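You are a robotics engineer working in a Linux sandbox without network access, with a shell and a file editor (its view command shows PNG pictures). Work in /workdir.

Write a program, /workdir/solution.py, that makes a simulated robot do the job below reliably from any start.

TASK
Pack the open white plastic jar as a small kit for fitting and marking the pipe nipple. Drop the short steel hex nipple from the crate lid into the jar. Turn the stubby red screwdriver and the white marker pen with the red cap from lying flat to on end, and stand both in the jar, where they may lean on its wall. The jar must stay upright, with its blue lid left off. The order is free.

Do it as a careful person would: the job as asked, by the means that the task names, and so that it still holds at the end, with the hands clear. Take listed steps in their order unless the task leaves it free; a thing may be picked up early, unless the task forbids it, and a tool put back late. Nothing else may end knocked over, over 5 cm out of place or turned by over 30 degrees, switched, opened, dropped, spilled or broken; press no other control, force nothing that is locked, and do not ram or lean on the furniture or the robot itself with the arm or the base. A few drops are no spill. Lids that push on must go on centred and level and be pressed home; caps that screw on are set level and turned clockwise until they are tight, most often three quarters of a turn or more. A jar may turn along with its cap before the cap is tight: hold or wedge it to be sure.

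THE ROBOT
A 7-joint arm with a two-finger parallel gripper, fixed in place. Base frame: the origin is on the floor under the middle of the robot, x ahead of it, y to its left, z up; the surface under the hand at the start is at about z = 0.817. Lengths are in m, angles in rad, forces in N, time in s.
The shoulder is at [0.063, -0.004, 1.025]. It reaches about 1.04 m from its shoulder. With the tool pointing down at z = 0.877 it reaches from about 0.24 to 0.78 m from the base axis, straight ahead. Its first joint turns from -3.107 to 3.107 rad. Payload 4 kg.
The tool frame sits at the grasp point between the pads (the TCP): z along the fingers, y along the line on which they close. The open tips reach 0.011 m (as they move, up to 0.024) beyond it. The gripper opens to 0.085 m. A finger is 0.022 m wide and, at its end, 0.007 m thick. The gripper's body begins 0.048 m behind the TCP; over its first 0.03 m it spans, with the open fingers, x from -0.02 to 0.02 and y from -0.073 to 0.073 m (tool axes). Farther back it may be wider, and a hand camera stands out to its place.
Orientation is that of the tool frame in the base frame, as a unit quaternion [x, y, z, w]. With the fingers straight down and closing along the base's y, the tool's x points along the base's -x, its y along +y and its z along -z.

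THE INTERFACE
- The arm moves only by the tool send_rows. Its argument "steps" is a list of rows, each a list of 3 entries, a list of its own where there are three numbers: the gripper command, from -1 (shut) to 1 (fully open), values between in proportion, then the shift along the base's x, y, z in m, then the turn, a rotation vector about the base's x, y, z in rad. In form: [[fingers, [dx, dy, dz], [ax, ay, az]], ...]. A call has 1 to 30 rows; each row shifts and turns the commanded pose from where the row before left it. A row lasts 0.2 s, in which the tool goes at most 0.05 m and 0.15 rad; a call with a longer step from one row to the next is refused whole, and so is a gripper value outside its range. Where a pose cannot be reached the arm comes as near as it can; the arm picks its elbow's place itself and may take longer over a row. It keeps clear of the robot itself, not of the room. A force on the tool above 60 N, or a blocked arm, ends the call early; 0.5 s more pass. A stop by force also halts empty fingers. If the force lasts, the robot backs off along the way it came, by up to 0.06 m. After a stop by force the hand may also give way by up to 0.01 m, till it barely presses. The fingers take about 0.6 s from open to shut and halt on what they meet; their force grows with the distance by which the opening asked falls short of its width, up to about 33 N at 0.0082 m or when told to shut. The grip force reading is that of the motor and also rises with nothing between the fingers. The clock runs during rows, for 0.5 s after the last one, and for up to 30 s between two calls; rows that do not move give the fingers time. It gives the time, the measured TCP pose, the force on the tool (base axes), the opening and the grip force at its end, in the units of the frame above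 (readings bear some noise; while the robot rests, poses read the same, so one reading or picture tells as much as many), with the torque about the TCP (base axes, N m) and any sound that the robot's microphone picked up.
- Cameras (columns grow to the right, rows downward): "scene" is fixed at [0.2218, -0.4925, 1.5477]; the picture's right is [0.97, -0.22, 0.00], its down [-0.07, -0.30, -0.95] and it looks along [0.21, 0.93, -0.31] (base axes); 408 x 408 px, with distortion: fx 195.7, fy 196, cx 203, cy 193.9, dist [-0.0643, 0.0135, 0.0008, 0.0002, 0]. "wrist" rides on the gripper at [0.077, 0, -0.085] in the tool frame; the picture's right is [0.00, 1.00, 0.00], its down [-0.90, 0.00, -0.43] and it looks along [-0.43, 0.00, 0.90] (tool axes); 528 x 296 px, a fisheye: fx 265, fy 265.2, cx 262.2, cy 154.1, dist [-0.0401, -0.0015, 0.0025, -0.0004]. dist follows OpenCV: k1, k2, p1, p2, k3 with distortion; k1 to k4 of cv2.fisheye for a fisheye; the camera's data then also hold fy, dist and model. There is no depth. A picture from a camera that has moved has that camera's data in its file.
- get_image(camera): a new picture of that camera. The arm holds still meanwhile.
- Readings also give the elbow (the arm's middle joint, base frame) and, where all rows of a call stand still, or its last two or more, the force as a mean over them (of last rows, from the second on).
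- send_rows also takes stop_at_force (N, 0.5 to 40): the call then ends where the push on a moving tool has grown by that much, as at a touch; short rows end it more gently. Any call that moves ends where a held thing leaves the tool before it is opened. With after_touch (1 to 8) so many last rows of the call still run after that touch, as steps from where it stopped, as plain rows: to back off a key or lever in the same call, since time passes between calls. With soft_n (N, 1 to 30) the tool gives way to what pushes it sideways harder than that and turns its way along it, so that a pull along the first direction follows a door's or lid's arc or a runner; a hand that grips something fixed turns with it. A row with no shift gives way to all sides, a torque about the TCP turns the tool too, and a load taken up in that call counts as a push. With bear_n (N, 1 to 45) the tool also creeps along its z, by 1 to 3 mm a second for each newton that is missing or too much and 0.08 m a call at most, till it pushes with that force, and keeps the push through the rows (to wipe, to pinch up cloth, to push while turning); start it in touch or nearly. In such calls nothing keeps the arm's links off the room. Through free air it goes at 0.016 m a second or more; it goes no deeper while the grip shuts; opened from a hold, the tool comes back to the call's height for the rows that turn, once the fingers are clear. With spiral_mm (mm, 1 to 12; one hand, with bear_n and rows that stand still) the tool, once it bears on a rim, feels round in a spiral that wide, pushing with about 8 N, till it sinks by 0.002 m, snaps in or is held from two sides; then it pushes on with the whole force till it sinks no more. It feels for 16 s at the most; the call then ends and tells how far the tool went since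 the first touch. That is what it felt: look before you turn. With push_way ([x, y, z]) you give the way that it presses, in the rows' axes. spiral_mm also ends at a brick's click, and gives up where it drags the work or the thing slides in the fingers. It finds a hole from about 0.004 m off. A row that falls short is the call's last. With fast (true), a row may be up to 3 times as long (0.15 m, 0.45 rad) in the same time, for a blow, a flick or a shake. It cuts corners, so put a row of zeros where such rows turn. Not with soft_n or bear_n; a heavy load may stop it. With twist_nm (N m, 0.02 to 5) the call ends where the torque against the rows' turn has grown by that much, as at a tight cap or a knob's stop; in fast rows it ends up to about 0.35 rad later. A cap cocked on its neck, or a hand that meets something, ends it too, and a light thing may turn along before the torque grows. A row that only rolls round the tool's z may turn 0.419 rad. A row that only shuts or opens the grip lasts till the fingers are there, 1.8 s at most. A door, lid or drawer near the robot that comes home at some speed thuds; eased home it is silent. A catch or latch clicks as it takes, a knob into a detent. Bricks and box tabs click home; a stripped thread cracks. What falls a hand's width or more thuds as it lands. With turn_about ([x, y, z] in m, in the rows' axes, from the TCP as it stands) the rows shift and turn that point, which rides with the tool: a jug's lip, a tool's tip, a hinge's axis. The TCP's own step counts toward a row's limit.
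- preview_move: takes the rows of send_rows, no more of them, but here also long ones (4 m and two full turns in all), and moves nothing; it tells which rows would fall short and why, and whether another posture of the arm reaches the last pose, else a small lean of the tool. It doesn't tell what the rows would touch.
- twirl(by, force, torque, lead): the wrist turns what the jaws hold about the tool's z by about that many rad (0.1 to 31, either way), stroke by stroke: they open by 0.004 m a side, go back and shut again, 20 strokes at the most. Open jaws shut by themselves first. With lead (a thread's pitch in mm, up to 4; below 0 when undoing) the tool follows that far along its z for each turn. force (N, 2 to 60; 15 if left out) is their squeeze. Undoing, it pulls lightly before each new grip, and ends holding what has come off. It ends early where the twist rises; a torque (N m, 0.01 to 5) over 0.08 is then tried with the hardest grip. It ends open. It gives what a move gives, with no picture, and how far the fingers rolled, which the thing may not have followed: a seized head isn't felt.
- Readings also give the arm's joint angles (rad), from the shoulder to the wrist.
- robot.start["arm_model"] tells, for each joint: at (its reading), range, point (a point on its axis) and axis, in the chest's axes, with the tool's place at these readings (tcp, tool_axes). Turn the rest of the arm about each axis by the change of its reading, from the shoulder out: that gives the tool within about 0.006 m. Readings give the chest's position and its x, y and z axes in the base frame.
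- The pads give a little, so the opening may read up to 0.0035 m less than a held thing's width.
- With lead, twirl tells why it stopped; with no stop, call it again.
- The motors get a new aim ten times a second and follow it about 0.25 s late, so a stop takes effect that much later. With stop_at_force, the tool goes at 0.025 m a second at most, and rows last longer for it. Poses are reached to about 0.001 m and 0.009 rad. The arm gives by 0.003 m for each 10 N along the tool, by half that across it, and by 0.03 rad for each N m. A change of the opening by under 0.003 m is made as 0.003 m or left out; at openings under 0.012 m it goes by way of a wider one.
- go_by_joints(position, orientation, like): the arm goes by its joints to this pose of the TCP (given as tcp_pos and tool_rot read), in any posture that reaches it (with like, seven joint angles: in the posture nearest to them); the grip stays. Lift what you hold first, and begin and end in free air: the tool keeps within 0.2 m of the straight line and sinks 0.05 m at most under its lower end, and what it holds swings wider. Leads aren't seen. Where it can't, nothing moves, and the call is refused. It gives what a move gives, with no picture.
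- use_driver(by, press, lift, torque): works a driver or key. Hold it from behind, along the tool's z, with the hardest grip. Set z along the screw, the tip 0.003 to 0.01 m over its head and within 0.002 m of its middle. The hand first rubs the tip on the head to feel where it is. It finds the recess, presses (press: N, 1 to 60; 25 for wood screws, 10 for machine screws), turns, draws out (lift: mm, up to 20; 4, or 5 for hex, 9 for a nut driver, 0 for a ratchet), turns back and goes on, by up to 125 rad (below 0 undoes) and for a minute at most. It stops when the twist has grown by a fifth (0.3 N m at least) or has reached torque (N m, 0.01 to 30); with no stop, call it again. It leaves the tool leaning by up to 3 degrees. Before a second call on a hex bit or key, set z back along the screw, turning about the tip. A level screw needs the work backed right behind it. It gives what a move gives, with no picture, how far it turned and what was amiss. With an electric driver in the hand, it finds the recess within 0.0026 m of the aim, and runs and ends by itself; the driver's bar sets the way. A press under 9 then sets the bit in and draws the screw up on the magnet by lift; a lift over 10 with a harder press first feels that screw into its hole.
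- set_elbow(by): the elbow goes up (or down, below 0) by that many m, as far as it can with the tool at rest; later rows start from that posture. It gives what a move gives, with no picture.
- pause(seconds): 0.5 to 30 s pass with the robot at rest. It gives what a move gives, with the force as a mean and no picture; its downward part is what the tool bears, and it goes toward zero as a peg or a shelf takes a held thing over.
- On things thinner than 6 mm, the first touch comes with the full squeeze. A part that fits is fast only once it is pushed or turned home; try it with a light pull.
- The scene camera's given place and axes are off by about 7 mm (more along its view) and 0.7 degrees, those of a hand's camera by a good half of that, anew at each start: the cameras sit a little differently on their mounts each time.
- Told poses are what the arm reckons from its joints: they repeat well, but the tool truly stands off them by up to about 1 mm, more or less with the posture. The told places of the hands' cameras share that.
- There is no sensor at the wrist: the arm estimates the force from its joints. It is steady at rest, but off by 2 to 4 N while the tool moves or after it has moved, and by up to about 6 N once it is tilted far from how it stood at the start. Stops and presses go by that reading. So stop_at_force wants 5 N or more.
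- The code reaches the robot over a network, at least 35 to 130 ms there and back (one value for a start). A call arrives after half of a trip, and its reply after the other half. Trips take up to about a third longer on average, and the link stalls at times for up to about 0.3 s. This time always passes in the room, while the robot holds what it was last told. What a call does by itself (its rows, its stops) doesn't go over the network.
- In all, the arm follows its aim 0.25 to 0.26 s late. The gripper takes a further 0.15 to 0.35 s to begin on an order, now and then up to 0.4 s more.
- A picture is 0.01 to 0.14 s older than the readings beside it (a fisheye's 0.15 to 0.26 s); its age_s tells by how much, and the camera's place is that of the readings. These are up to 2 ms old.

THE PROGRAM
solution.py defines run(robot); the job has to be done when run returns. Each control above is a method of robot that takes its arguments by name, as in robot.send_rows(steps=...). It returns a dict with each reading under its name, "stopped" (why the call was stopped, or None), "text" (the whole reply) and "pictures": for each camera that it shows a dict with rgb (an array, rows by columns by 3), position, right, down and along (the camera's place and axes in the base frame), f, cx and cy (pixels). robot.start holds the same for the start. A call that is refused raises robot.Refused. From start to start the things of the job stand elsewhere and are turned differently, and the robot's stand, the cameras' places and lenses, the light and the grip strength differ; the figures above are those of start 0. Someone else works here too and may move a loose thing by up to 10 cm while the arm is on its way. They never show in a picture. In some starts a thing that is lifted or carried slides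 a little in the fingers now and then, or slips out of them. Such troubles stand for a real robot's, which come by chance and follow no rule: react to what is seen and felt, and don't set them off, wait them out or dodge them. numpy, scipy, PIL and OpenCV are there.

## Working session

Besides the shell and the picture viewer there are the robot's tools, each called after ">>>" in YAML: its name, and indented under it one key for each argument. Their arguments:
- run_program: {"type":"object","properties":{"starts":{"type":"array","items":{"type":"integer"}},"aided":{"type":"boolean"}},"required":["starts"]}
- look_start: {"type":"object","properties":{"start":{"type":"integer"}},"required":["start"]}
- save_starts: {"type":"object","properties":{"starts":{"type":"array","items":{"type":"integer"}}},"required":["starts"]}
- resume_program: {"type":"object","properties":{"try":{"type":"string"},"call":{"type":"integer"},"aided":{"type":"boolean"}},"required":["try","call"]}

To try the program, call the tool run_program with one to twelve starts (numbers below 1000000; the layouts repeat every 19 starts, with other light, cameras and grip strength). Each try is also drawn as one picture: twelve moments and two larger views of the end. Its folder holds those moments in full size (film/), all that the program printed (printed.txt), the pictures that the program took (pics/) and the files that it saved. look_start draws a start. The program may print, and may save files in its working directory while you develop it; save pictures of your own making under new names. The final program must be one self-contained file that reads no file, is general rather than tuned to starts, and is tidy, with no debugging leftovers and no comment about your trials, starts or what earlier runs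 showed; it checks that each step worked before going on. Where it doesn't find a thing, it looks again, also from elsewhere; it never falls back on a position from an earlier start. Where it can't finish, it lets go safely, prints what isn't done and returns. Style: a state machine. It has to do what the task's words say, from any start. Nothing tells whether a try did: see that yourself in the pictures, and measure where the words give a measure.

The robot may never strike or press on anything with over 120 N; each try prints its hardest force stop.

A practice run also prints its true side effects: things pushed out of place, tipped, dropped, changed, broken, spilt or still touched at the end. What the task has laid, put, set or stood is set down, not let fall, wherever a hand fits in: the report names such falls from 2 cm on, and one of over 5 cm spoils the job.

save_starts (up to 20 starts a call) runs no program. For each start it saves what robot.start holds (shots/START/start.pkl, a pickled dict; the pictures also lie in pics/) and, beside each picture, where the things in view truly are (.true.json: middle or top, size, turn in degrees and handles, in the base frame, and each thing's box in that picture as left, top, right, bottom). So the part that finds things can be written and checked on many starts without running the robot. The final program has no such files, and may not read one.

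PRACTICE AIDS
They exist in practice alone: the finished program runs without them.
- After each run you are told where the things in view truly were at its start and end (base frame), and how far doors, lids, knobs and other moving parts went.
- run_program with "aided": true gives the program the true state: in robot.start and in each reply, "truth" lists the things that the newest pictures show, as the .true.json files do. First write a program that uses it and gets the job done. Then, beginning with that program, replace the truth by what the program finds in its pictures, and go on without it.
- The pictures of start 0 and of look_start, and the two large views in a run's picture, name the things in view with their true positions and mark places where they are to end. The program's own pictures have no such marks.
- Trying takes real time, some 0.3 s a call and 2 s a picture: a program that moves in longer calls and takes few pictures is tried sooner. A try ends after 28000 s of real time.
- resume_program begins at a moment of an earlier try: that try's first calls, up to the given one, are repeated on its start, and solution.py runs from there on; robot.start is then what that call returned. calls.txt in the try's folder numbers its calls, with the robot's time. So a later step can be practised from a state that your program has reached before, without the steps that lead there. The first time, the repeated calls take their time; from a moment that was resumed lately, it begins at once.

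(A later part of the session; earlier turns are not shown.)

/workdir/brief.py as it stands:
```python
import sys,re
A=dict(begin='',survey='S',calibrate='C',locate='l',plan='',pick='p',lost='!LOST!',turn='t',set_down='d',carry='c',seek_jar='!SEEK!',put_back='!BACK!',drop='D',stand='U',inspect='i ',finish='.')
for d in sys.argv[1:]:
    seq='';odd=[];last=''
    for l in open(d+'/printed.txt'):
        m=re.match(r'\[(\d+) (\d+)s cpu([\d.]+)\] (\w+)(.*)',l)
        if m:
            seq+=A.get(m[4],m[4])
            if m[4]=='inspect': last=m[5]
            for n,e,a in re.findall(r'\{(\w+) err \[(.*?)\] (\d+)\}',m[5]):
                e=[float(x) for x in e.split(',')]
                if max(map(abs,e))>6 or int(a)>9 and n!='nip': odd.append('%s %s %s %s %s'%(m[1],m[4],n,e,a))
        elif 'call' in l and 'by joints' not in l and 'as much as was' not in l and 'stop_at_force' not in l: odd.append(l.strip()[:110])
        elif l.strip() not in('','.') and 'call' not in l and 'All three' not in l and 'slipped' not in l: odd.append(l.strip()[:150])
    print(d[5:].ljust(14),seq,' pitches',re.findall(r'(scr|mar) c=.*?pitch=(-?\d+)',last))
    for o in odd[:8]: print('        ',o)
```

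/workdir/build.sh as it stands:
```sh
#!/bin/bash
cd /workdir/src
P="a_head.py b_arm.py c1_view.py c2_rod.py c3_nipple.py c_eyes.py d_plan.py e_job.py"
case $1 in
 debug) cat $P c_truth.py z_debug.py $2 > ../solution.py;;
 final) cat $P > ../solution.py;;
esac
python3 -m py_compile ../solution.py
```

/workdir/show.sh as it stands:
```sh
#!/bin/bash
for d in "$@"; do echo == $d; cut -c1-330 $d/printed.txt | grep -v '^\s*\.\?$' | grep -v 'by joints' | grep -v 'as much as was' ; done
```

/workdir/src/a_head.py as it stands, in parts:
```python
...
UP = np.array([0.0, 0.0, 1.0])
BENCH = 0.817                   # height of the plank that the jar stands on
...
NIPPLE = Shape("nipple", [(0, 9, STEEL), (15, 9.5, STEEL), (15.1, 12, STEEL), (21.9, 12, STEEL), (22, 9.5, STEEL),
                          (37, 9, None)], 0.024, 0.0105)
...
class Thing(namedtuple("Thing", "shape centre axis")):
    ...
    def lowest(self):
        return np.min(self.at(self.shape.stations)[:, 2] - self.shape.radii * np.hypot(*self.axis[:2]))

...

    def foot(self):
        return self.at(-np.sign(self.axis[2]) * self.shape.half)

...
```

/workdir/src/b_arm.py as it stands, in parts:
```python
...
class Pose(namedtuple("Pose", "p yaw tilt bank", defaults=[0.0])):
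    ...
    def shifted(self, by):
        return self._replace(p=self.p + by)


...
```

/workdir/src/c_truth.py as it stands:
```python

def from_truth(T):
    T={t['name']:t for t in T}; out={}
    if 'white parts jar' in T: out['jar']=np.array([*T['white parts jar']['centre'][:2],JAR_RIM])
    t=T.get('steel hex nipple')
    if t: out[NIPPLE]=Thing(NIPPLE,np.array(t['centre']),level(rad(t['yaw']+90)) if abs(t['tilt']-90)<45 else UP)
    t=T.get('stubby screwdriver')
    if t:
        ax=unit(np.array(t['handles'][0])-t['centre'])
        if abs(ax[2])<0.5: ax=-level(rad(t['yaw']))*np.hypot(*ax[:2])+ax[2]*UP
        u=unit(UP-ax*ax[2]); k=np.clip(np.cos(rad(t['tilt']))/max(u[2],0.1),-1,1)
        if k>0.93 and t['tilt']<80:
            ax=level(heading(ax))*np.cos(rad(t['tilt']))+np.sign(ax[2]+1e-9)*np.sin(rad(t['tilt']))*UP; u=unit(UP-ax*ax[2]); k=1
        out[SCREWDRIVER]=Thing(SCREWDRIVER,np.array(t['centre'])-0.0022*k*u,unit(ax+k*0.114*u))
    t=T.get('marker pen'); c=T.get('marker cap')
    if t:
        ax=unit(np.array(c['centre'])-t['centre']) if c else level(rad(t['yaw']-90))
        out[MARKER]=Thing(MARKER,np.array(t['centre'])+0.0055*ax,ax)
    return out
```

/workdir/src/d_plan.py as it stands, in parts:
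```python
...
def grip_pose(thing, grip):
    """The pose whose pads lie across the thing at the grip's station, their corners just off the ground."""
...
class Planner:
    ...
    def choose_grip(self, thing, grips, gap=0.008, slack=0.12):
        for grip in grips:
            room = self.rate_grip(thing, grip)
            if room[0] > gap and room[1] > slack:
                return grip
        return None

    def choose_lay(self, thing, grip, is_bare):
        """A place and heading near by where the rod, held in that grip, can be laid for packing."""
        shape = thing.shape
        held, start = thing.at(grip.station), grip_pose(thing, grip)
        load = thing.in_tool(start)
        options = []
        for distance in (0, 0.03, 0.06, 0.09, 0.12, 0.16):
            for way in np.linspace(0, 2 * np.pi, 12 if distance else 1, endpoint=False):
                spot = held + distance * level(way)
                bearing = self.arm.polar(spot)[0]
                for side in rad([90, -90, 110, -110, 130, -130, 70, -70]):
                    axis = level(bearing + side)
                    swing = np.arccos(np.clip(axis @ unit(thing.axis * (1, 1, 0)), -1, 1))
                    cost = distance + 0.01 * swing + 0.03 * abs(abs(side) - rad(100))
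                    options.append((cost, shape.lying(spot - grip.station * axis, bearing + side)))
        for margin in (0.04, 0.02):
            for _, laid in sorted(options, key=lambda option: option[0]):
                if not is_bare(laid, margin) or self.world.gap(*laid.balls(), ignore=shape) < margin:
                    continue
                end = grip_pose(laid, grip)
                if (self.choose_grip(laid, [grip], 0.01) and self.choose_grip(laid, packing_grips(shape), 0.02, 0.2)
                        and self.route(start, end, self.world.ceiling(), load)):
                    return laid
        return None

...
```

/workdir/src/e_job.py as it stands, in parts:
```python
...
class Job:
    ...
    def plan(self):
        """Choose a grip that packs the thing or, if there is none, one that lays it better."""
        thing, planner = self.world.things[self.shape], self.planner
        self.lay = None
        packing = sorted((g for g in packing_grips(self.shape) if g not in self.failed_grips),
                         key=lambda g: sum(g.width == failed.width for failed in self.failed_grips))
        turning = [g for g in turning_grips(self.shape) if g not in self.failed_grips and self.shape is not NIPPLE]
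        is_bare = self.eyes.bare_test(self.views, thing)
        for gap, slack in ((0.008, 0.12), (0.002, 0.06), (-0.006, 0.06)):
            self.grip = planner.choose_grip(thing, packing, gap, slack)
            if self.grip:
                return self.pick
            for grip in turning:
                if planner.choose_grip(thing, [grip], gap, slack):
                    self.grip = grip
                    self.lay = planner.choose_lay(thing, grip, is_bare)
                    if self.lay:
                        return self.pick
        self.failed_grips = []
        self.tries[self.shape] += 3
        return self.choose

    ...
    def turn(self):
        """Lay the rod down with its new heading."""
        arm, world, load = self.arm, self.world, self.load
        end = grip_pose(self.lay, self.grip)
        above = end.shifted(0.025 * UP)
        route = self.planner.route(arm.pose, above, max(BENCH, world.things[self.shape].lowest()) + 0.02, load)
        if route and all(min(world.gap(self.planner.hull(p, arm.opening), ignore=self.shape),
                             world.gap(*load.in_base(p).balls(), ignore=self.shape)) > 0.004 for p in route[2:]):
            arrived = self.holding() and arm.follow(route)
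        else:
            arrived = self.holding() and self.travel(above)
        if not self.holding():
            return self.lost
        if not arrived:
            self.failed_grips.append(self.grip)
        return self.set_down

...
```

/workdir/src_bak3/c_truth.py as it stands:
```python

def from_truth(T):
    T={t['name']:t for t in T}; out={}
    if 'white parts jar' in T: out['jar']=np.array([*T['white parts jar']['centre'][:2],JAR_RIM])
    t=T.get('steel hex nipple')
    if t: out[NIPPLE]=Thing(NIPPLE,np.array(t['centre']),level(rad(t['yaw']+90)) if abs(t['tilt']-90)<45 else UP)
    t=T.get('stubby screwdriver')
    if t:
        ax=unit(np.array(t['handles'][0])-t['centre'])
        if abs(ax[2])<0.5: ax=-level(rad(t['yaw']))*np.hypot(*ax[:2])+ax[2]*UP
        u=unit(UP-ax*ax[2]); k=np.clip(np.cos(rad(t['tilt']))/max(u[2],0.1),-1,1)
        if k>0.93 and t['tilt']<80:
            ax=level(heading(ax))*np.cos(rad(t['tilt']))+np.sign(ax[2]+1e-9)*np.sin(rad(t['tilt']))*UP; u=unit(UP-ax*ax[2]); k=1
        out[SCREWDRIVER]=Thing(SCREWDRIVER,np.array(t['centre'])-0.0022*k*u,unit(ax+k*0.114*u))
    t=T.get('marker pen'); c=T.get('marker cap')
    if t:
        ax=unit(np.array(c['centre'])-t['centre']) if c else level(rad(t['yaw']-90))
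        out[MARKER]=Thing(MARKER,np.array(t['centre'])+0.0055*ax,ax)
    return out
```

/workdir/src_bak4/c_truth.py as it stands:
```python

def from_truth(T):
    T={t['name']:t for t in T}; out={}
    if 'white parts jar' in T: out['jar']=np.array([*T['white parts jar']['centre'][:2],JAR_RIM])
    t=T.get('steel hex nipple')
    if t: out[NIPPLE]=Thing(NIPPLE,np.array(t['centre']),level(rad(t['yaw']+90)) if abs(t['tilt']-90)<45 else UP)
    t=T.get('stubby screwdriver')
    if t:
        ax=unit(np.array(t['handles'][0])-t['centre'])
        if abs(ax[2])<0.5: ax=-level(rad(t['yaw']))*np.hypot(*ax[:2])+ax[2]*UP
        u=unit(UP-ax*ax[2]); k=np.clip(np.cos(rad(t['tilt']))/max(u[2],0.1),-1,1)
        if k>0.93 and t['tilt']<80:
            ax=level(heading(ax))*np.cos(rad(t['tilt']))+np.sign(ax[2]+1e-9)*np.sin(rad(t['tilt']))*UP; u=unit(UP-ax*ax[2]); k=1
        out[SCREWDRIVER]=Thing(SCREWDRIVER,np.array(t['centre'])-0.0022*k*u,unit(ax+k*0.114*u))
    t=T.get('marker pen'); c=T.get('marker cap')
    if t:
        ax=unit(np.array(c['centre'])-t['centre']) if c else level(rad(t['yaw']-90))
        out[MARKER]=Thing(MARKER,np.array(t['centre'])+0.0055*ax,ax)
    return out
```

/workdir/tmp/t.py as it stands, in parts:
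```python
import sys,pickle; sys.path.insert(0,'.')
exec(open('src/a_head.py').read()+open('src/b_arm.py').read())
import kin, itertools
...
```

>>> run_program:
  starts: [42,52,53,54,55,56]
  aided: true

```text
start 42: the program ran to its end; ended at 219 s after 129 calls; force stops 0; side effects: none; picture: runs/024_start42/film.png
truly, at the start (base frame, m): steel hex nipple middle [0.682, 0.181, 0.81], turned 88.0 degrees; white parts jar middle [0.365, 0.227, 0.861], turned -97.0 degrees; stubby screwdriver middle [0.362, -0.182, 0.833], turned -127.0 degrees; marker pen middle [0.411, 0.37, 0.826], turned -90.0 degrees; marker cap middle [0.359, 0.369, 0.825], turned -90.0 degrees
truly, at the end (base frame, m): steel hex nipple middle [0.35, 0.206, 0.831], turned -124.0 degrees; white parts jar middle [0.36, 0.224, 0.861], turned -97.0 degrees; stubby screwdriver middle [0.357, 0.233, 0.869], turned -73.0 degrees; marker pen middle [0.377, 0.217, 0.882], turned -177.0 degrees; marker cap middle [0.376, 0.217, 0.934], turned -177.0 degrees; 53 mm O-ring middle [0.566, 0.183, 0.804], turned -90.0 degrees; 45 mm O-ring middle [0.574, 0.196, 0.808], turned -90.0 degrees; flat flange gasket middle [0.567, 0.185, 0.801], turned -90.0 degrees; 9 x 16 x 3.5 mm stem seal middle [0.572, 0.191, 0.803], turned -90.0 degrees; o-ring bag middle [0.595, 0.185, 0.804]; 28 x 50 x 5 mm rod seal middle [0.578, 0.297, 0.804], turned -90.0 degrees; 46 mm O-ring middle [0.599, 0.299, 0.815], turned -91.0 degrees; 28 x 50 x 7 mm rod seal middle [0.596, 0.293, 0.81], turned -90.0 degrees; grey rubber washer middle [0.584, 0.295, 0.801], turned -90.0 degrees; small o-ring bag middle [0.62, 0.185, 0.802]; rod seal bag middle [0.596, 0.287, 0.804]
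0.7] 1} {mar err [0.9, 1.5, 2.6] 1}
[129 219s cpu0.0] finish 
All three things are in the jar.



                                                                                                                                                                                                                                                                                                                                                                                                                                                                                                                                                                                                                                                                                                                                                                                                                                                                                                                                                                                                                                                                                                                                                                                                                                                                                                                                                                                                                                                                                                                                                                                                                                                                                                                                                                                                                                                                                                                                                                                                                                                                                                                                                                                                                                                                                                                                                                                              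                                                                                                  .

start 52: the program ran to its end; ended at 266 s after 161 calls; force stops 0; side effects: none; picture: runs/024_start52/film.png
truly, at the start (base frame, m): steel hex nipple middle [0.682, 0.281, 0.81], turned 88.0 degrees; white parts jar middle [0.274, 0.346, 0.861], turned -151.0 degrees; stubby screwdriver middle [0.472, 0.323, 0.833], turned -70.0 degrees; marker pen middle [0.411, 0.47, 0.826], turned -90.0 degrees; marker cap middle [0.359, 0.469, 0.825], turned -90.0 degrees; 53 mm O-ring middle [0.566, 0.283, 0.804], turned -90.0 degrees; 45 mm O-ring middle [0.574, 0.296, 0.808], turned -90.0 degrees; flat flange gasket middle [0.567, 0.285, 0.801], turned -90.0 degrees; 28 x 50 x 5 mm rod seal middle [0.578, 0.397, 0.804], turned -90.0 degrees; o-ring bag middle [0.595, 0.285, 0.804]; 46 mm O-ring middle [0.599, 0.399, 0.815], turned -91.0 degrees; grey rubber washer middle [0.584, 0.395, 0.801], turned -90.0 degrees; 28 x 50 x 7 mm rod seal middle [0.596, 0.393, 0.81], turned -90.0 degrees; rod seal bag middle [0.596, 0.387, 0.805]; 43 x 59 x 6.5 mm piston seal middle [0.565, 0.476, 0.812], turned -90.0 degrees; 64 mm O-ring middle [0.571, 0.477, 0.817], turned -90.0 degrees
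truly, at the end (base frame, m): steel hex nipple middle [0.274, 0.372, 0.831], turned 40.0 degrees; white parts jar middle [0.27, 0.355, 0.861], turned -153.0 degrees; stubby screwdriver middle [0.268, 0.364, 0.869], turned -83.0 degrees; marker pen middle [0.272, 0.338, 0.882], turned -161.0 degrees; marker cap middle [0.271, 0.337, 0.934], turned -161.0 degrees; 53 mm O-ring middle [0.566, 0.283, 0.804], turned -90.0 degrees; 45 mm O-ring middle [0.574, 0.296, 0.808], turned -90.0 degrees; flat flange gasket middle [0.567, 0.285, 0.801], turned -90.0 degrees; 9 x 16 x 3.5 mm stem seal middle [0.572, 0.291, 0.803], turned -90.0 degrees; 28 x 50 x 5 mm rod seal middle [0.578, 0.397, 0.804], turned -90.0 degrees; grey rubber washer middle [0.584, 0.395, 0.801], turned -90.0 degrees; 46 mm O-ring middle [0.599, 0.399, 0.815], turned -91.0 degrees; 28 x 50 x 7 mm rod seal middle [0.596, 0.393, 0.81], turned -90.0 degrees; o-ring bag middle [0.595, 0.285, 0.804]; 43 x 59 x 6.5 mm piston seal middle [0.565, 0.476, 0.812], turned -90.0 degrees; 64 mm O-ring middle [0.571, 0.477, 0.817], turned -90.0 degrees
0.9] 1} {mar err [0.0, 2.5, 2.8] 1}
[161 266s cpu0.0] finish 
All three things are in the jar.



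                                                                                                                                                                                                                                                                                                                                                                                                                                                                                                                                                                                                                                                                                                                                                                                                                                                                                                                                                                                                                                                                                                                                                                                                                                                                                                                                                                                                                                                                                                                                                                                                                                                                                                                                                                                                                                                                                                                                                                                                                                                                                                                                                                                                                                                                                                                                                                                                                                                                                                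.

start 53: the program ran to its end; ended at 286 s after 190 calls; force stops 0; side effects: none; picture: runs/024_start53/film.png
truly, at the start (base frame, m): steel hex nipple middle [0.682, 0.232, 0.81], turned 88.0 degrees; white parts jar middle [0.3, 0.303, 0.861], turned 49.0 degrees; stubby screwdriver middle [0.466, -0.009, 0.833], turned 59.0 degrees; marker pen middle [0.411, 0.42, 0.826], turned -90.0 degrees; marker cap middle [0.359, 0.419, 0.825], turned -90.0 degrees; 53 mm O-ring middle [0.566, 0.233, 0.804], turned -90.0 degrees; 45 mm O-ring middle [0.574, 0.246, 0.808], turned -90.0 degrees; flat flange gasket middle [0.566, 0.235, 0.801], turned -90.0 degrees; 28 x 50 x 5 mm rod seal middle [0.578, 0.347, 0.804], turned -90.0 degrees; 43 x 59 x 6.5 mm piston seal middle [0.565, 0.426, 0.812], turned -90.0 degrees; 64 mm O-ring middle [0.571, 0.428, 0.817], turned -90.0 degrees; 46 mm O-ring middle [0.599, 0.349, 0.815], turned -91.0 degrees; grey rubber washer middle [0.584, 0.345, 0.801], turned -90.0 degrees; 28 x 50 x 7 mm rod seal middle [0.596, 0.344, 0.81], turned -90.0 degrees; grey rubber diaphragm middle [0.567, 0.426, 0.801], turned -90.0 degrees; 42 x 65 x 7 mm piston seal middle [0.573, 0.425, 0.805], turned -90.0 degrees
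truly, at the end (base frame, m): steel hex nipple middle [0.289, 0.269, 0.831], turned 74.0 degrees; white parts jar middle [0.295, 0.293, 0.861], turned 50.0 degrees; stubby screwdriver middle [0.285, 0.302, 0.868], turned 0.0 degrees; marker pen middle [0.314, 0.286, 0.882], turned -170.0 degrees; marker cap middle [0.313, 0.286, 0.934], turned -170.0 degrees; 53 mm O-ring middle [0.566, 0.233, 0.804], turned -90.0 degrees; 45 mm O-ring middle [0.574, 0.246, 0.808], turned -90.0 degrees; flat flange gasket middle [0.566, 0.235, 0.801], turned -90.0 degrees; 9 x 16 x 3.5 mm stem seal middle [0.572, 0.241, 0.803], turned -90.0 degrees; 28 x 50 x 5 mm rod seal middle [0.578, 0.347, 0.804], turned -90.0 degrees; o-ring bag middle [0.595, 0.235, 0.804]; grey rubber washer middle [0.584, 0.345, 0.801], turned -90.0 degrees; 46 mm O-ring middle [0.599, 0.349, 0.815], turned -91.0 degrees; 28 x 50 x 7 mm rod seal middle [0.596, 0.344, 0.81], turned -90.0 degrees; 43 x 59 x 6.5 mm piston seal middle [0.565, 0.426, 0.812], turned -90.0 degrees; rod seal bag middle [0.596, 0.337, 0.804]
truly, parts that move: bronze bush slides from 0 (shut) to 12 (open) mm: 0 at the start, 0 to 0 on the way, 0 at the end
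4] 8} {mar err [-2.9, -1.2, 2.3] 2}
[190 286s cpu0.0] finish 
All three things are in the jar.



                                                                                                                                                                                                                                                                                                                                                                                                                                                                                                                                                                                                                                                                                                                                                                                                                                                                                                                                                                                                                                                                                                                                                                                                                                                                                                                                                                                                                                                                                                                                                                                                                                                                                                                                                                                                                                                                                                                                                                                                                                                                                                                                                                                                                                                                                                                                                                                              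                                                                                                  .

start 54: the program ran to its end; ended at 206 s after 135 calls; force stops 0; side effects: none; picture: runs/024_start54/film.png
truly, at the start (base frame, m): steel hex nipple middle [0.732, 0.231, 0.81], turned 88.0 degrees; white parts jar middle [0.376, 0.162, 0.861], turned -15.0 degrees; stubby screwdriver middle [0.464, -0.035, 0.833], turned -88.0 degrees; marker pen middle [0.461, 0.42, 0.826], turned -90.0 degrees; marker cap middle [0.409, 0.419, 0.825], turned -90.0 degrees
truly, at the end (base frame, m): steel hex nipple middle [0.343, 0.16, 0.831], turned -1.0 degrees; white parts jar middle [0.365, 0.163, 0.861], turned -15.0 degrees; stubby screwdriver middle [0.361, 0.172, 0.869], turned -67.0 degrees; marker pen middle [0.373, 0.148, 0.882], turned 172.0 degrees; marker cap middle [0.372, 0.148, 0.934], turned 172.0 degrees; 53 mm O-ring middle [0.616, 0.233, 0.804], turned -90.0 degrees; flat flange gasket middle [0.617, 0.235, 0.801], turned -90.0 degrees; 45 mm O-ring middle [0.624, 0.246, 0.808], turned -90.0 degrees; 9 x 16 x 3.5 mm stem seal middle [0.622, 0.241, 0.803], turned -90.0 degrees; o-ring bag middle [0.645, 0.235, 0.804]; 14 mm O-ring middle [0.664, 0.22, 0.802], turned -90.0 degrees; 14 mm O-ring middle [0.664, 0.235, 0.802], turned -90.0 degrees; small o-ring bag middle [0.67, 0.235, 0.802]; adjustable spanner middle [0.64, -0.04, 0.808], turned -65.0 degrees; 14 mm O-ring middle [0.677, 0.227, 0.803], turned -90.0 degrees; 28 x 50 x 5 mm rod seal middle [0.628, 0.347, 0.804], turned -90.0 degrees
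7] 3} {mar err [-0.4, -0.8, 2.7] 1}
[135 206s cpu0.0] finish 
All three things are in the jar.



                                                                                                                                                                                                                                                                                                                                                                                                                                                                                                                                                                                                                                                                                                                                                                                                                                                                                                                                                                                                                                                                                                                                                                                                                                                                                                                                                                                                                                                                                                                                                                                                                                                                                                                                                                                                                                                                                                                                                                                                                                                                                                                                                                                                                                                                                                                                                                                              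                                                                                                  .

start 55: the program ran to its end; ended at 282 s after 166 calls; force stops 0; side effects: none; picture: runs/024_start55/film.png
truly, at the start (base frame, m): steel hex nipple middle [0.682, 0.181, 0.81], turned 88.0 degrees; white parts jar middle [0.276, 0.166, 0.861], turned -92.0 degrees; stubby screwdriver middle [0.376, -0.124, 0.833], turned -151.0 degrees; marker pen middle [0.411, 0.37, 0.826], turned -90.0 degrees; marker cap middle [0.359, 0.369, 0.825], turned -90.0 degrees
truly, at the end (base frame, m): steel hex nipple middle [0.268, 0.192, 0.831], turned -67.0 degrees; white parts jar middle [0.277, 0.169, 0.861], turned -92.0 degrees; stubby screwdriver middle [0.281, 0.153, 0.867], turned 115.0 degrees; marker pen middle [0.298, 0.177, 0.882], turned -170.0 degrees; marker cap middle [0.297, 0.177, 0.934], turned -170.0 degrees; 53 mm O-ring middle [0.566, 0.183, 0.804], turned -90.0 degrees; flat flange gasket middle [0.567, 0.185, 0.801], turned -90.0 degrees; 45 mm O-ring middle [0.574, 0.196, 0.808], turned -90.0 degrees; 9 x 16 x 3.5 mm stem seal middle [0.572, 0.191, 0.803], turned -90.0 degrees; o-ring bag middle [0.595, 0.185, 0.804]; 14 mm O-ring middle [0.614, 0.17, 0.802], turned -90.0 degrees; 14 mm O-ring middle [0.614, 0.185, 0.802], turned -90.0 degrees; 28 x 50 x 5 mm rod seal middle [0.578, 0.297, 0.804], turned -90.0 degrees; small o-ring bag middle [0.62, 0.185, 0.802]; grey rubber washer middle [0.584, 0.295, 0.801], turned -90.0 degrees; 14 mm O-ring middle [0.627, 0.177, 0.803], turned -90.0 degrees
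.2] 4} {mar err [-0.3, 2.5, 2.8] 2}
[165 282s cpu0.0] finish 
All three things are in the jar.



                                                                                                                                                                                                                                                                                                                                                                                                                                                                                                                                                                                                                                                                                                                                                                                                                                                                                                                                                                                                                                                                                                                                                                                                                                                                                                                                                                                                                                                                                                                                                                                                                                                                                                                                                                                                                                                                                                                                                                                                                                                                                                                                                                                                                                                                                                                                                                                              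                                                                                                  .

start 56: the program ran to its end; ended at 259 s after 156 calls; force stops 0; side effects: none; picture: runs/024_start56/film.png
truly, at the start (base frame, m): steel hex nipple middle [0.682, 0.232, 0.81], turned 88.0 degrees; white parts jar middle [0.275, 0.266, 0.861], turned 107.0 degrees; stubby screwdriver middle [0.36, -0.027, 0.833], turned 145.0 degrees; marker pen middle [0.411, 0.42, 0.826], turned -90.0 degrees; adjustable spanner middle [0.59, -0.04, 0.808], turned -65.0 degrees; steel parts dish middle [0.73, -0.17, 0.821], turned -90.0 degrees; pressure switch middle [0.77, -0.05, 0.83], turned -90.0 degrees; rag middle [0.618, -0.343, 0.813], its own corners [[0.635, -0.334, 0.801], [0.704, -0.404, 0.801], [0.573, -0.454, 0.822], [0.535, -0.306, 0.801]], 49% lying open
truly, at the end (base frame, m): white parts jar middle [0.274, 0.267, 0.861], turned 106.0 degrees; stubby screwdriver middle [0.271, 0.275, 0.869], turned -76.0 degrees; marker pen middle [0.274, 0.247, 0.882], turned -160.0 degrees; marker cap middle [0.273, 0.246, 0.934], turned -160.0 degrees; 53 mm O-ring middle [0.566, 0.233, 0.804], turned -90.0 degrees; flat flange gasket middle [0.566, 0.235, 0.801], turned -90.0 degrees; 45 mm O-ring middle [0.574, 0.246, 0.808], turned -90.0 degrees; 9 x 16 x 3.5 mm stem seal middle [0.572, 0.241, 0.803], turned -90.0 degrees; o-ring bag middle [0.595, 0.235, 0.804]; 28 x 50 x 5 mm rod seal middle [0.578, 0.347, 0.804], turned -90.0 degrees; grey rubber washer middle [0.584, 0.345, 0.801], turned -90.0 degrees; 28 x 50 x 7 mm rod seal middle [0.596, 0.344, 0.81], turned -90.0 degrees; 46 mm O-ring middle [0.599, 0.349, 0.815],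 turned -91.0 degrees; 14 mm O-ring middle [0.614, 0.22, 0.802], turned -90.0 degrees; rod seal bag middle [0.596, 0.337, 0.804]; small o-ring bag middle [0.62, 0.235, 0.802]
0.6] 0} {mar err [0.2, 3.4, 2.5] 1}
[156 259s cpu0.0] finish 
All three things are in the jar.



                                                                                                                                                                                                                                                                                                                                                                                                                                                                                                                                                                                                                                                                                                                                                                                                                                                                                                                                                                                                                                                                                                                                                                                                                                                                                                                                                                                                                                                                                                                                                                                                                                                                                                                                                                                                                                                                                                                                                                                                                                                                                                                                                                                                               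                                                                                                                                                                                                                                                                                 .
```

```bash
cd /workdir && python3 brief.py runs/024*
```

```text
024_start42    SClpcDi lpcUi lpcUi .  pitches [('scr', '76'), ('mar', '89')]
024_start52    SClpcDi lpcUi lptdlpcUi .  pitches [('scr', '76'), ('mar', '89')]
024_start53    SClpcDi lpc!LOST!i lptdlpcUi lpcUi .  pitches [('scr', '76'), ('mar', '88')]
         call 81 send_rows | stopped in row 5: the held thing left the tool; the commanded pose is  |  [0.4531, 0.0027,
         153 inspect scr [-1.0, -6.5, 1.0] 8
         189 inspect scr [-0.8, -6.5, 0.4] 8
024_start54    SClpcDi lpcUi lpcUi .  pitches [('scr', '76'), ('mar', '89')]
024_start55    SClpcDi lpc!LOST!i lpcUi lpcUi .  pitches [('scr', '76'), ('mar', '89')]
         call 75 send_rows | stopped in row 12: the held thing left the tool; the commanded pose is |  [0.4103, 0.0547,
024_start56    SSSClpcDi lptdlpcUi lpcUi .  pitches [('scr', '76'), ('mar', '88')]
```

View /workdir/runs/024_start56/film.png

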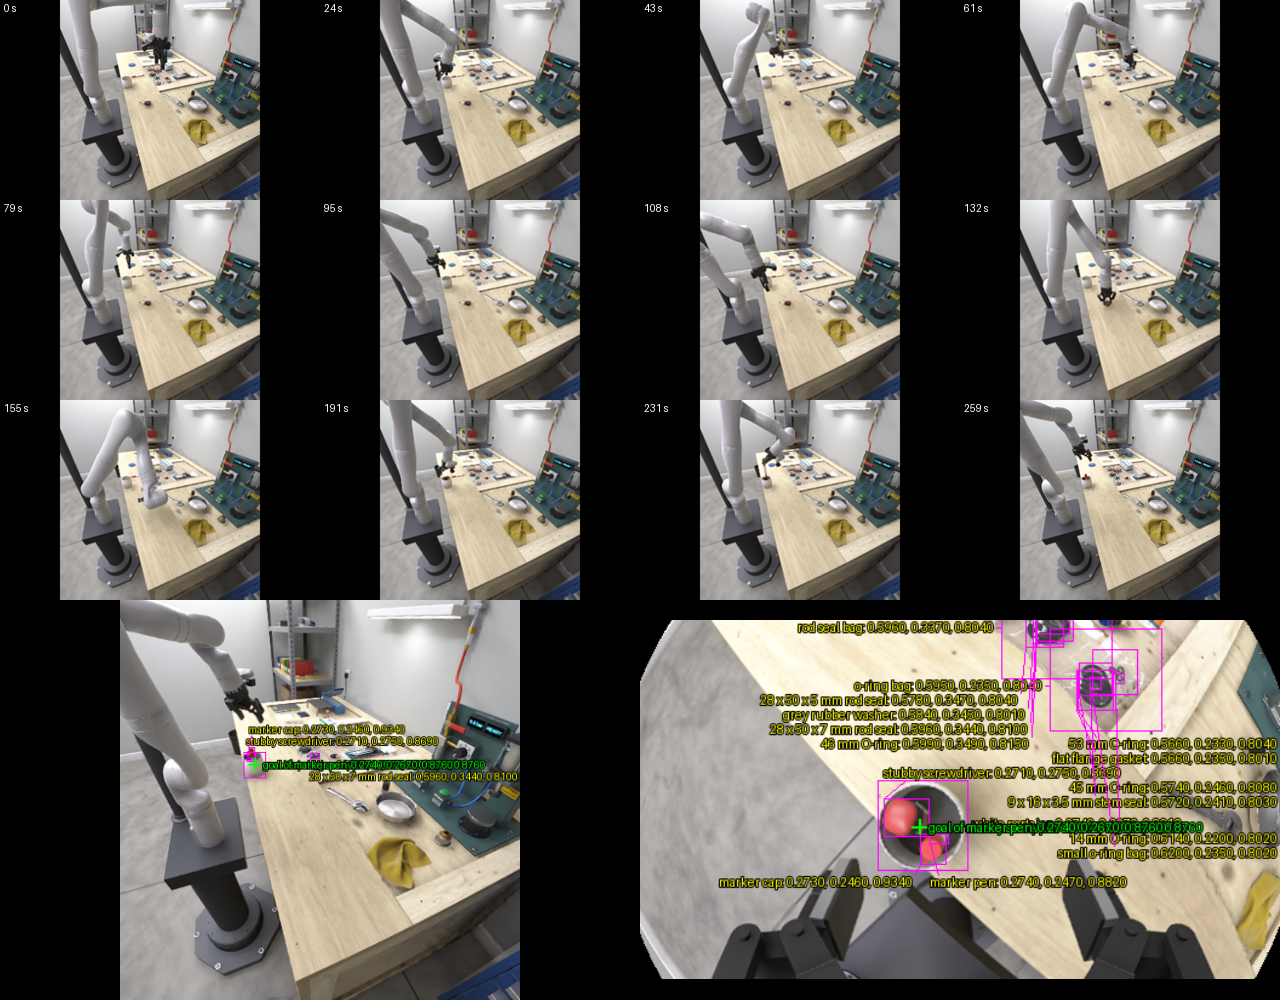

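```bash
cd /workdir && cat > src/x_after.py <<'E'

def _resume(job):
    choose0=job.choose; first=[1]
    def choose():
        if first:
            first.pop(); job.shape=NIPPLE; return job.inspect
        return choose0()
    job.choose=choose
    return job.begin
E
./build.sh debug x_after.py; sed -n 72,78p runs/023_start42/calls.txt | cut -c1-150
```

```text
72 121.8 s send_rows
73 124.4 s send_rows
74 125.2 s send_rows
75 126.2 s send_rows
76 127.6 s send_rows
77 133.8 s send_rows
78 133.9 s get_image
```

>>> resume_program:
  try: "023_start42"
  call: 76
  aided: true

```text
start 42: the program ran to its end; ended at 353 s after 138 calls; force stops 0; side effects: none; picture: runs/025_start42/film.png
truly, at the start (base frame, m): steel hex nipple middle [0.682, 0.181, 0.81], turned 88.0 degrees; white parts jar middle [0.365, 0.227, 0.861], turned -97.0 degrees; stubby screwdriver middle [0.362, -0.182, 0.833], turned -127.0 degrees; marker pen middle [0.411, 0.37, 0.826], turned -90.0 degrees; marker cap middle [0.359, 0.369, 0.825], turned -90.0 degrees
truly, at the end (base frame, m): steel hex nipple middle [0.367, 0.256, 0.831], turned -85.0 degrees; white parts jar middle [0.368, 0.235, 0.861], turned -100.0 degrees; stubby screwdriver middle [0.362, 0.251, 0.867], turned -73.0 degrees; marker pen middle [0.371, 0.218, 0.882], turned -175.0 degrees; marker cap middle [0.37, 0.218, 0.934], turned -175.0 degrees; 53 mm O-ring middle [0.566, 0.183, 0.804], turned -90.0 degrees; 45 mm O-ring middle [0.574, 0.196, 0.808], turned -90.0 degrees; flat flange gasket middle [0.567, 0.185, 0.801], turned -90.0 degrees; 9 x 16 x 3.5 mm stem seal middle [0.572, 0.191, 0.803], turned -90.0 degrees; o-ring bag middle [0.595, 0.185, 0.804]; 28 x 50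 x 5 mm rod seal middle [0.578, 0.297, 0.804], turned -90.0 degrees; 46 mm O-ring middle [0.599, 0.299, 0.815], turned -91.0 degrees; 28 x 50 x 7 mm rod seal middle [0.596, 0.293, 0.81], turned -90.0 degrees; grey rubber washer middle [0.584, 0.295, 0.801], turned -90.0 degrees; rod seal bag middle [0.596, 0.287, 0.804]; small o-ring bag middle [0.62, 0.185, 0.802]
truly, parts that move: press button slides from 0 (shut) to 6 (open) mm: -0 at the start, -0 to -0 on the way, -0 at the end; bronze bush slides from 0 (shut) to 12 (open) mm: 0 at the start, 0 to 0 on the way, 0 at the end
2.0] 3} {mar err [0.8, 0.8, 2.2] 1}
[126 353s cpu0.0] finish 
All three things are in the jar.



                                                                                                                                                                                                                                                                                                                                                                                                                                                                                                                                                                                                                                                                                                                                                                                                                                                                                                                                                                                                                                                                                                                                                                                                                                                                                                                                                                                                                                                                                                                                                                                                                                                                                                                                                                             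                                                                                                                                                                                                                                                                                                                                                                                                                                                                                                                                                                                                                                                                                                                   .
```

```bash
cd /workdir && ./show.sh runs/025_start42 | cut -c1-200
```

```text
== runs/025_start42
[1 136s cpu0.0] begin 
[5 141s cpu0.8] survey 
[15 159s cpu0.9] calibrate 
[25 174s cpu1.0] inspect jar [0.3691 0.2341] nip c=[0.3701, 0.2551, 0.8315] hd=7 pitch=0 {nip err [2.1, 0.1, 0.5] 3}
    call 35 send_rows |  | SHORT [0.0473, 0.162, 1.0175] 0.0851 [1.2, 0.2, 3.1] [1.141, -0.536, -0.206, 2.306, -0.182, 1.171, 0.377]
    call 37 send_rows |  | SHORT [0.0464, 0.1619, 1.0176] 0.0851 [1.3, -0.1, 2.2] [1.141, -0.538, -0.209, 2.306, -0.183, 1.173, 0.372]
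    call 39 send_rows |  | SHORT [0.0465, 0.1618, 1.0175] 0.0851 [2.2, 0.2, 1.1] [1.145, -0.541, -0.192, 2.311, -0.188, 1.169, 0.386]
    call 43 send_rows |  | SHORT [0.0467, 0.1616, 1.018] 0.0851 [-0.6, -0.4, 0.9] [1.143, -0.546, -0.206, 2.309, -0.183, 1.169, 0.374]
    call 44 send_rows |  | SHORT [0.0468, 0.1616, 1.018] 0.0851 [0.6, -0.6, 1.0] [1.147, -0.545, -0.201, 2.309, -0.183, 1.169, 0.382]
    call 46 send_rows |  | SHORT [0.0468, 0.1616, 1.018] 0.0851 [0.0, 0.4, 0.3] [1.15, -0.541, -0.19, 2.309, -0.187, 1.171, 0.391]
    call 48 send_rows |  | SHORT [0.0468, 0.1616, 1.018] 0.0851 [1.5, 1.4, 0.5] [1.147, -0.545, -0.201, 2.309, -0.183, 1.169, 0.382]
[57 233s cpu2.3] locate scr c=[0.6211, -0.1097, 0.8237] hd=69 pitch=-7 jar [0.3691 0.2342] {scr err [0.1, 0.2, 2.7] 2}
[57 233s cpu0.1] plan [0.028, 0.0, -52.0, 0.056] lay None
[69 257s cpu0.3] pick w 0.0353 load scr c=[0.02, -0.0, 0.0329] hd=180 pitch=-44 at scr c=[0.6211, -0.1095, 0.8237] hd=69 pitch=-7 {scr err [0.1, 0.4, 2.7] 2}
[73 265s cpu1.1] carry w 0.0340 load scr c=[0.0198, -0.0006, 0.0332] hd=179 pitch=-44
[79 277s cpu0.1] stand scr c=[0.3661, 0.2396, 0.8689] hd=115 pitch=84 off [-0.0024  0.0051] tilt 40 yaw 110 entry 40 -0
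[89 292s cpu2.2] inspect jar [0.3687 0.2348] nip c=[0.3697, 0.2558, 0.8315] hd=7 pitch=0 | scr c=[0.3645, 0.2465, 0.8689] hd=110 pitch=76 {nip err [2.7, -0.2, 0.5] 3} {scr err [1.5, -2.5, 1.7] 3}
[98 304s cpu0.9] locate mar c=[0.4062, 0.3691, 0.826] hd=-180 pitch=0 jar [0.3687 0.2348] {mar err [0.7, -0.8, 0.1] 1}
[98 304s cpu0.1] plan [0.04, 0.0, -40.0, 0.038] lay None
[107 316s cpu0.2] pick w 0.0205 load mar c=[0.0307, -0.0, 0.05] hd=180 pitch=-40 at mar c=[0.4065, 0.369, 0.826] hd=-179 pitch=0 {mar err [1.0, -0.9, 0.1] 1}
[111 324s cpu1.2] carry w 0.0205 load mar c=[0.0285, -0.0011, 0.0506] hd=179 pitch=-40
[117 335s cpu0.1] stand mar c=[0.371, 0.2197, 0.888] hd=-158 pitch=89 off [ 0.0024 -0.0153] tilt 50 yaw 110 entry 50 -0
[125 347s cpu4.5] inspect jar [0.3686 0.2348] nip c=[0.3686, 0.2548, 0.8315] hd=7 pitch=0 | scr c=[0.3645, 0.2465, 0.8692] hd=110 pitch=76 | mar c=[0.3717, 0.2188, 0.8897] hd=-94 pitch=89 {nip err [1.
[126 353s cpu0.0] finish 
All three things are in the jar.
```

View /workdir/runs/025_start42/film.png

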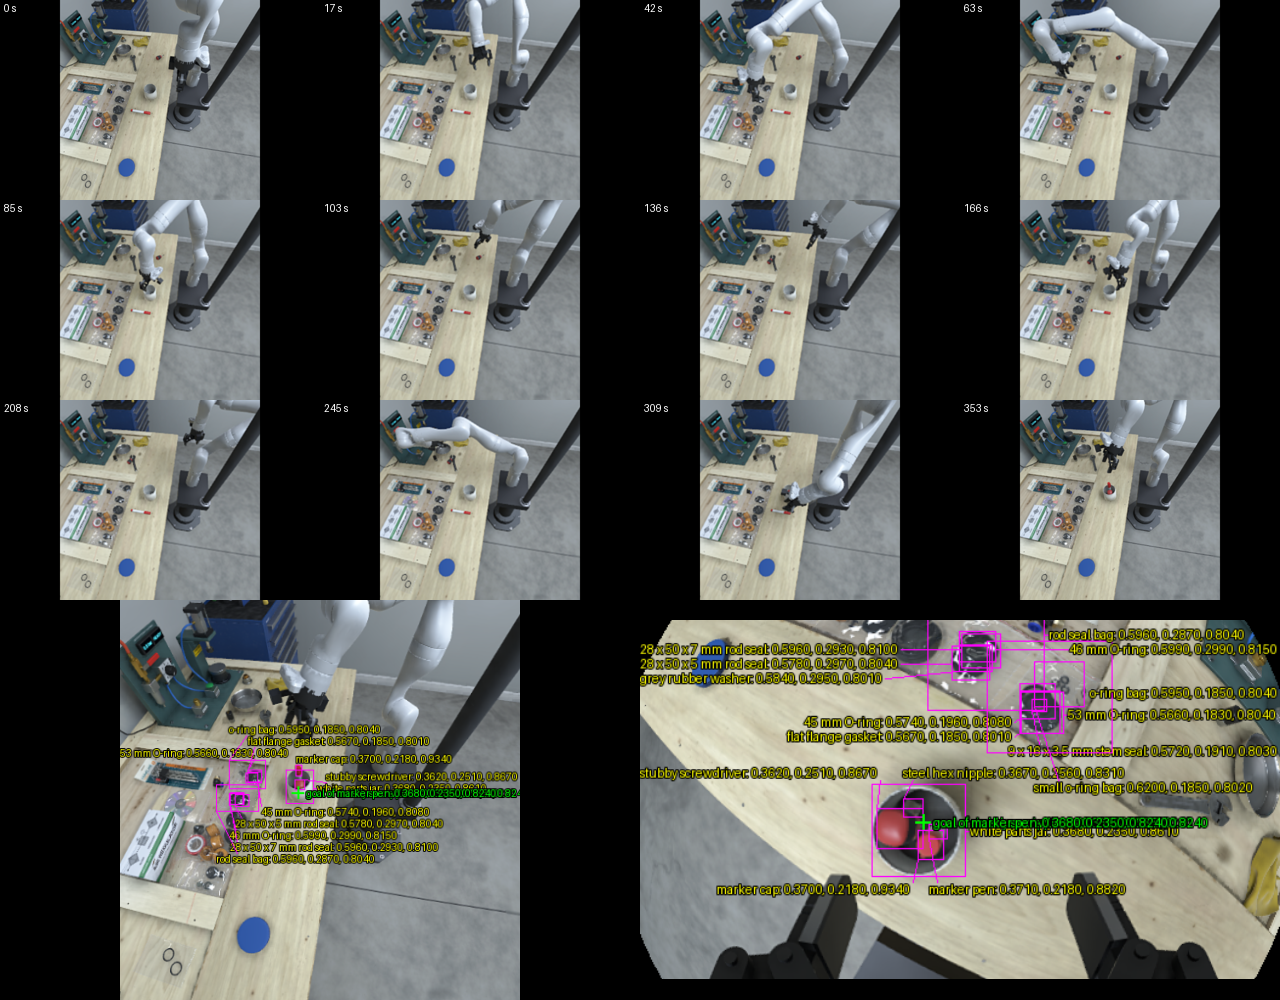

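```bash
cd /workdir && python3 - <<'E'
p='src/e_job.py'; s=open(p).read()
def rep(a,b):
    global s
    assert a in s,a
    s=s.replace(a,b)
rep('''        """Choose a grip that packs the thing or, if there is none, one that lays it better."""
''','''        """Choose a grip that packs the thing or, if there is none, one that lays it better.

        A slanted hand needs room, so a rod among the clutter on the lid is first brought back to the plank.
        """
''')
rep('''        for gap, slack in ((0.008, 0.12), (0.002, 0.06), (-0.006, 0.06)):
            self.grip = planner.choose_grip(thing, packing, gap, slack)
            if self.grip:
                return self.pick
''','''        may_pack = self.shape is NIPPLE or thing.on_plank()
        for gap, slack in ((0.008, 0.12), (0.002, 0.06), (-0.006, 0.06)):
            self.grip = planner.choose_grip(thing, packing, gap, slack)
            if self.grip and may_pack:
                return self.pick
''')
rep('''                    if self.lay:
                        return self.pick
        self.failed_grips = []
''','''                    if self.lay:
                        return self.pick
            may_pack = True
        self.failed_grips = []
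''')
rep('''        end = grip_pose(self.lay, self.grip)
        above = end.shifted(0.025 * UP)
        route = self.planner.route(arm.pose, above, max(BENCH, world.things[self.shape].lowest()) + 0.02, load)
''','''        above = grip_pose(self.lay, self.grip).shifted(0.025 * UP)
        route = world.things[self.shape].on_plank() and self.planner.route(arm.pose, above, BENCH + 0.02, load)
''')
open(p,'w').write(s)
p='src/a_head.py'; s=open(p).read()
rep('''    def foot(self):''','''    def on_plank(self):
        return abs(self.lowest() - BENCH) < 0.004

    def foot(self):''')
open(p,'w').write(s)
p='src/d_plan.py'; s=open(p).read()
rep("(0, 0.03, 0.06, 0.09, 0.12, 0.16)","(0, 0.03, 0.06, 0.09, 0.12, 0.16, 0.2, 0.24)")
open(p,'w').write(s)
E
./build.sh debug x_after.py
```

```text
(no output)
```

>>> resume_program:
  try: "023_start42"
  call: 76
  aided: true

```text
start 42: the program ran to its end; ended at 665 s after 360 calls; force stops 0; side effects: none; picture: runs/026_start42/film.png
truly, at the start (base frame, m): steel hex nipple middle [0.682, 0.181, 0.81], turned 88.0 degrees; white parts jar middle [0.365, 0.227, 0.861], turned -97.0 degrees; stubby screwdriver middle [0.362, -0.182, 0.833], turned -127.0 degrees; marker pen middle [0.411, 0.37, 0.826], turned -90.0 degrees; marker cap middle [0.359, 0.369, 0.825], turned -90.0 degrees
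truly, at the end (base frame, m): steel hex nipple middle [0.368, 0.255, 0.831], turned -85.0 degrees; white parts jar middle [0.369, 0.234, 0.861], turned -100.0 degrees; stubby screwdriver middle [0.372, 0.222, 0.869], turned 155.0 degrees; marker pen middle [0.348, 0.228, 0.882], turned -168.0 degrees; marker cap middle [0.347, 0.228, 0.934], turned -168.0 degrees; 53 mm O-ring middle [0.566, 0.183, 0.804], turned -90.0 degrees; 45 mm O-ring middle [0.574, 0.196, 0.808], turned -90.0 degrees; flat flange gasket middle [0.567, 0.185, 0.801], turned -90.0 degrees; 9 x 16 x 3.5 mm stem seal middle [0.572, 0.191, 0.803], turned -90.0 degrees; o-ring bag middle [0.595, 0.185, 0.804]; 28 x 50 x 5 mm rod seal middle [0.578, 0.297, 0.804], turned -90.0 degrees; 46 mm O-ring middle [0.599, 0.299, 0.815], turned -91.0 degrees; 28 x 50 x 7 mm rod seal middle [0.596, 0.293, 0.81], turned -90.0 degrees; grey rubber washer middle [0.584, 0.295, 0.801], turned -90.0 degrees; rod seal bag middle [0.596, 0.287, 0.804]; small o-ring bag middle [0.62, 0.185, 0.802]
truly, parts that move: press button slides from 0 (shut) to 6 (open) mm: -0 at the start, -0 to -0 on the way, -0 at the end; air valve turns from 0 (shut) to 90 (open) degrees: -0 at the start, -0 to -0 on the way, -0 at the end; pressure knob turns from 0 (shut) to 270 (open) degrees: 0 at the start, 0 to 0 on the way, 0 at the end; bronze bush slides from 0 (shut) to 12 (open) mm: 0 at the start, 0 to 0 on the way, 0 at the end
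0.3] 7} {mar err [1.4, 1.1, 1.5] 2}
[348 665s cpu0.0] finish 
All three things are in the jar.



                                                                                                                                                                                                                                                                                                                                                                                                                                                                                                                                                                                                                                                                                                                                                                                                                                                                                                                                                                                                                                                                                                                                                                                                                                                                                                                                                                                                                                                                                                                                                                                                                                                                                                                                                                                                                                                                                                                                                                                                                                                                                                                                                                                                                                                                                                                                                                                              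                                                                                                  .
```

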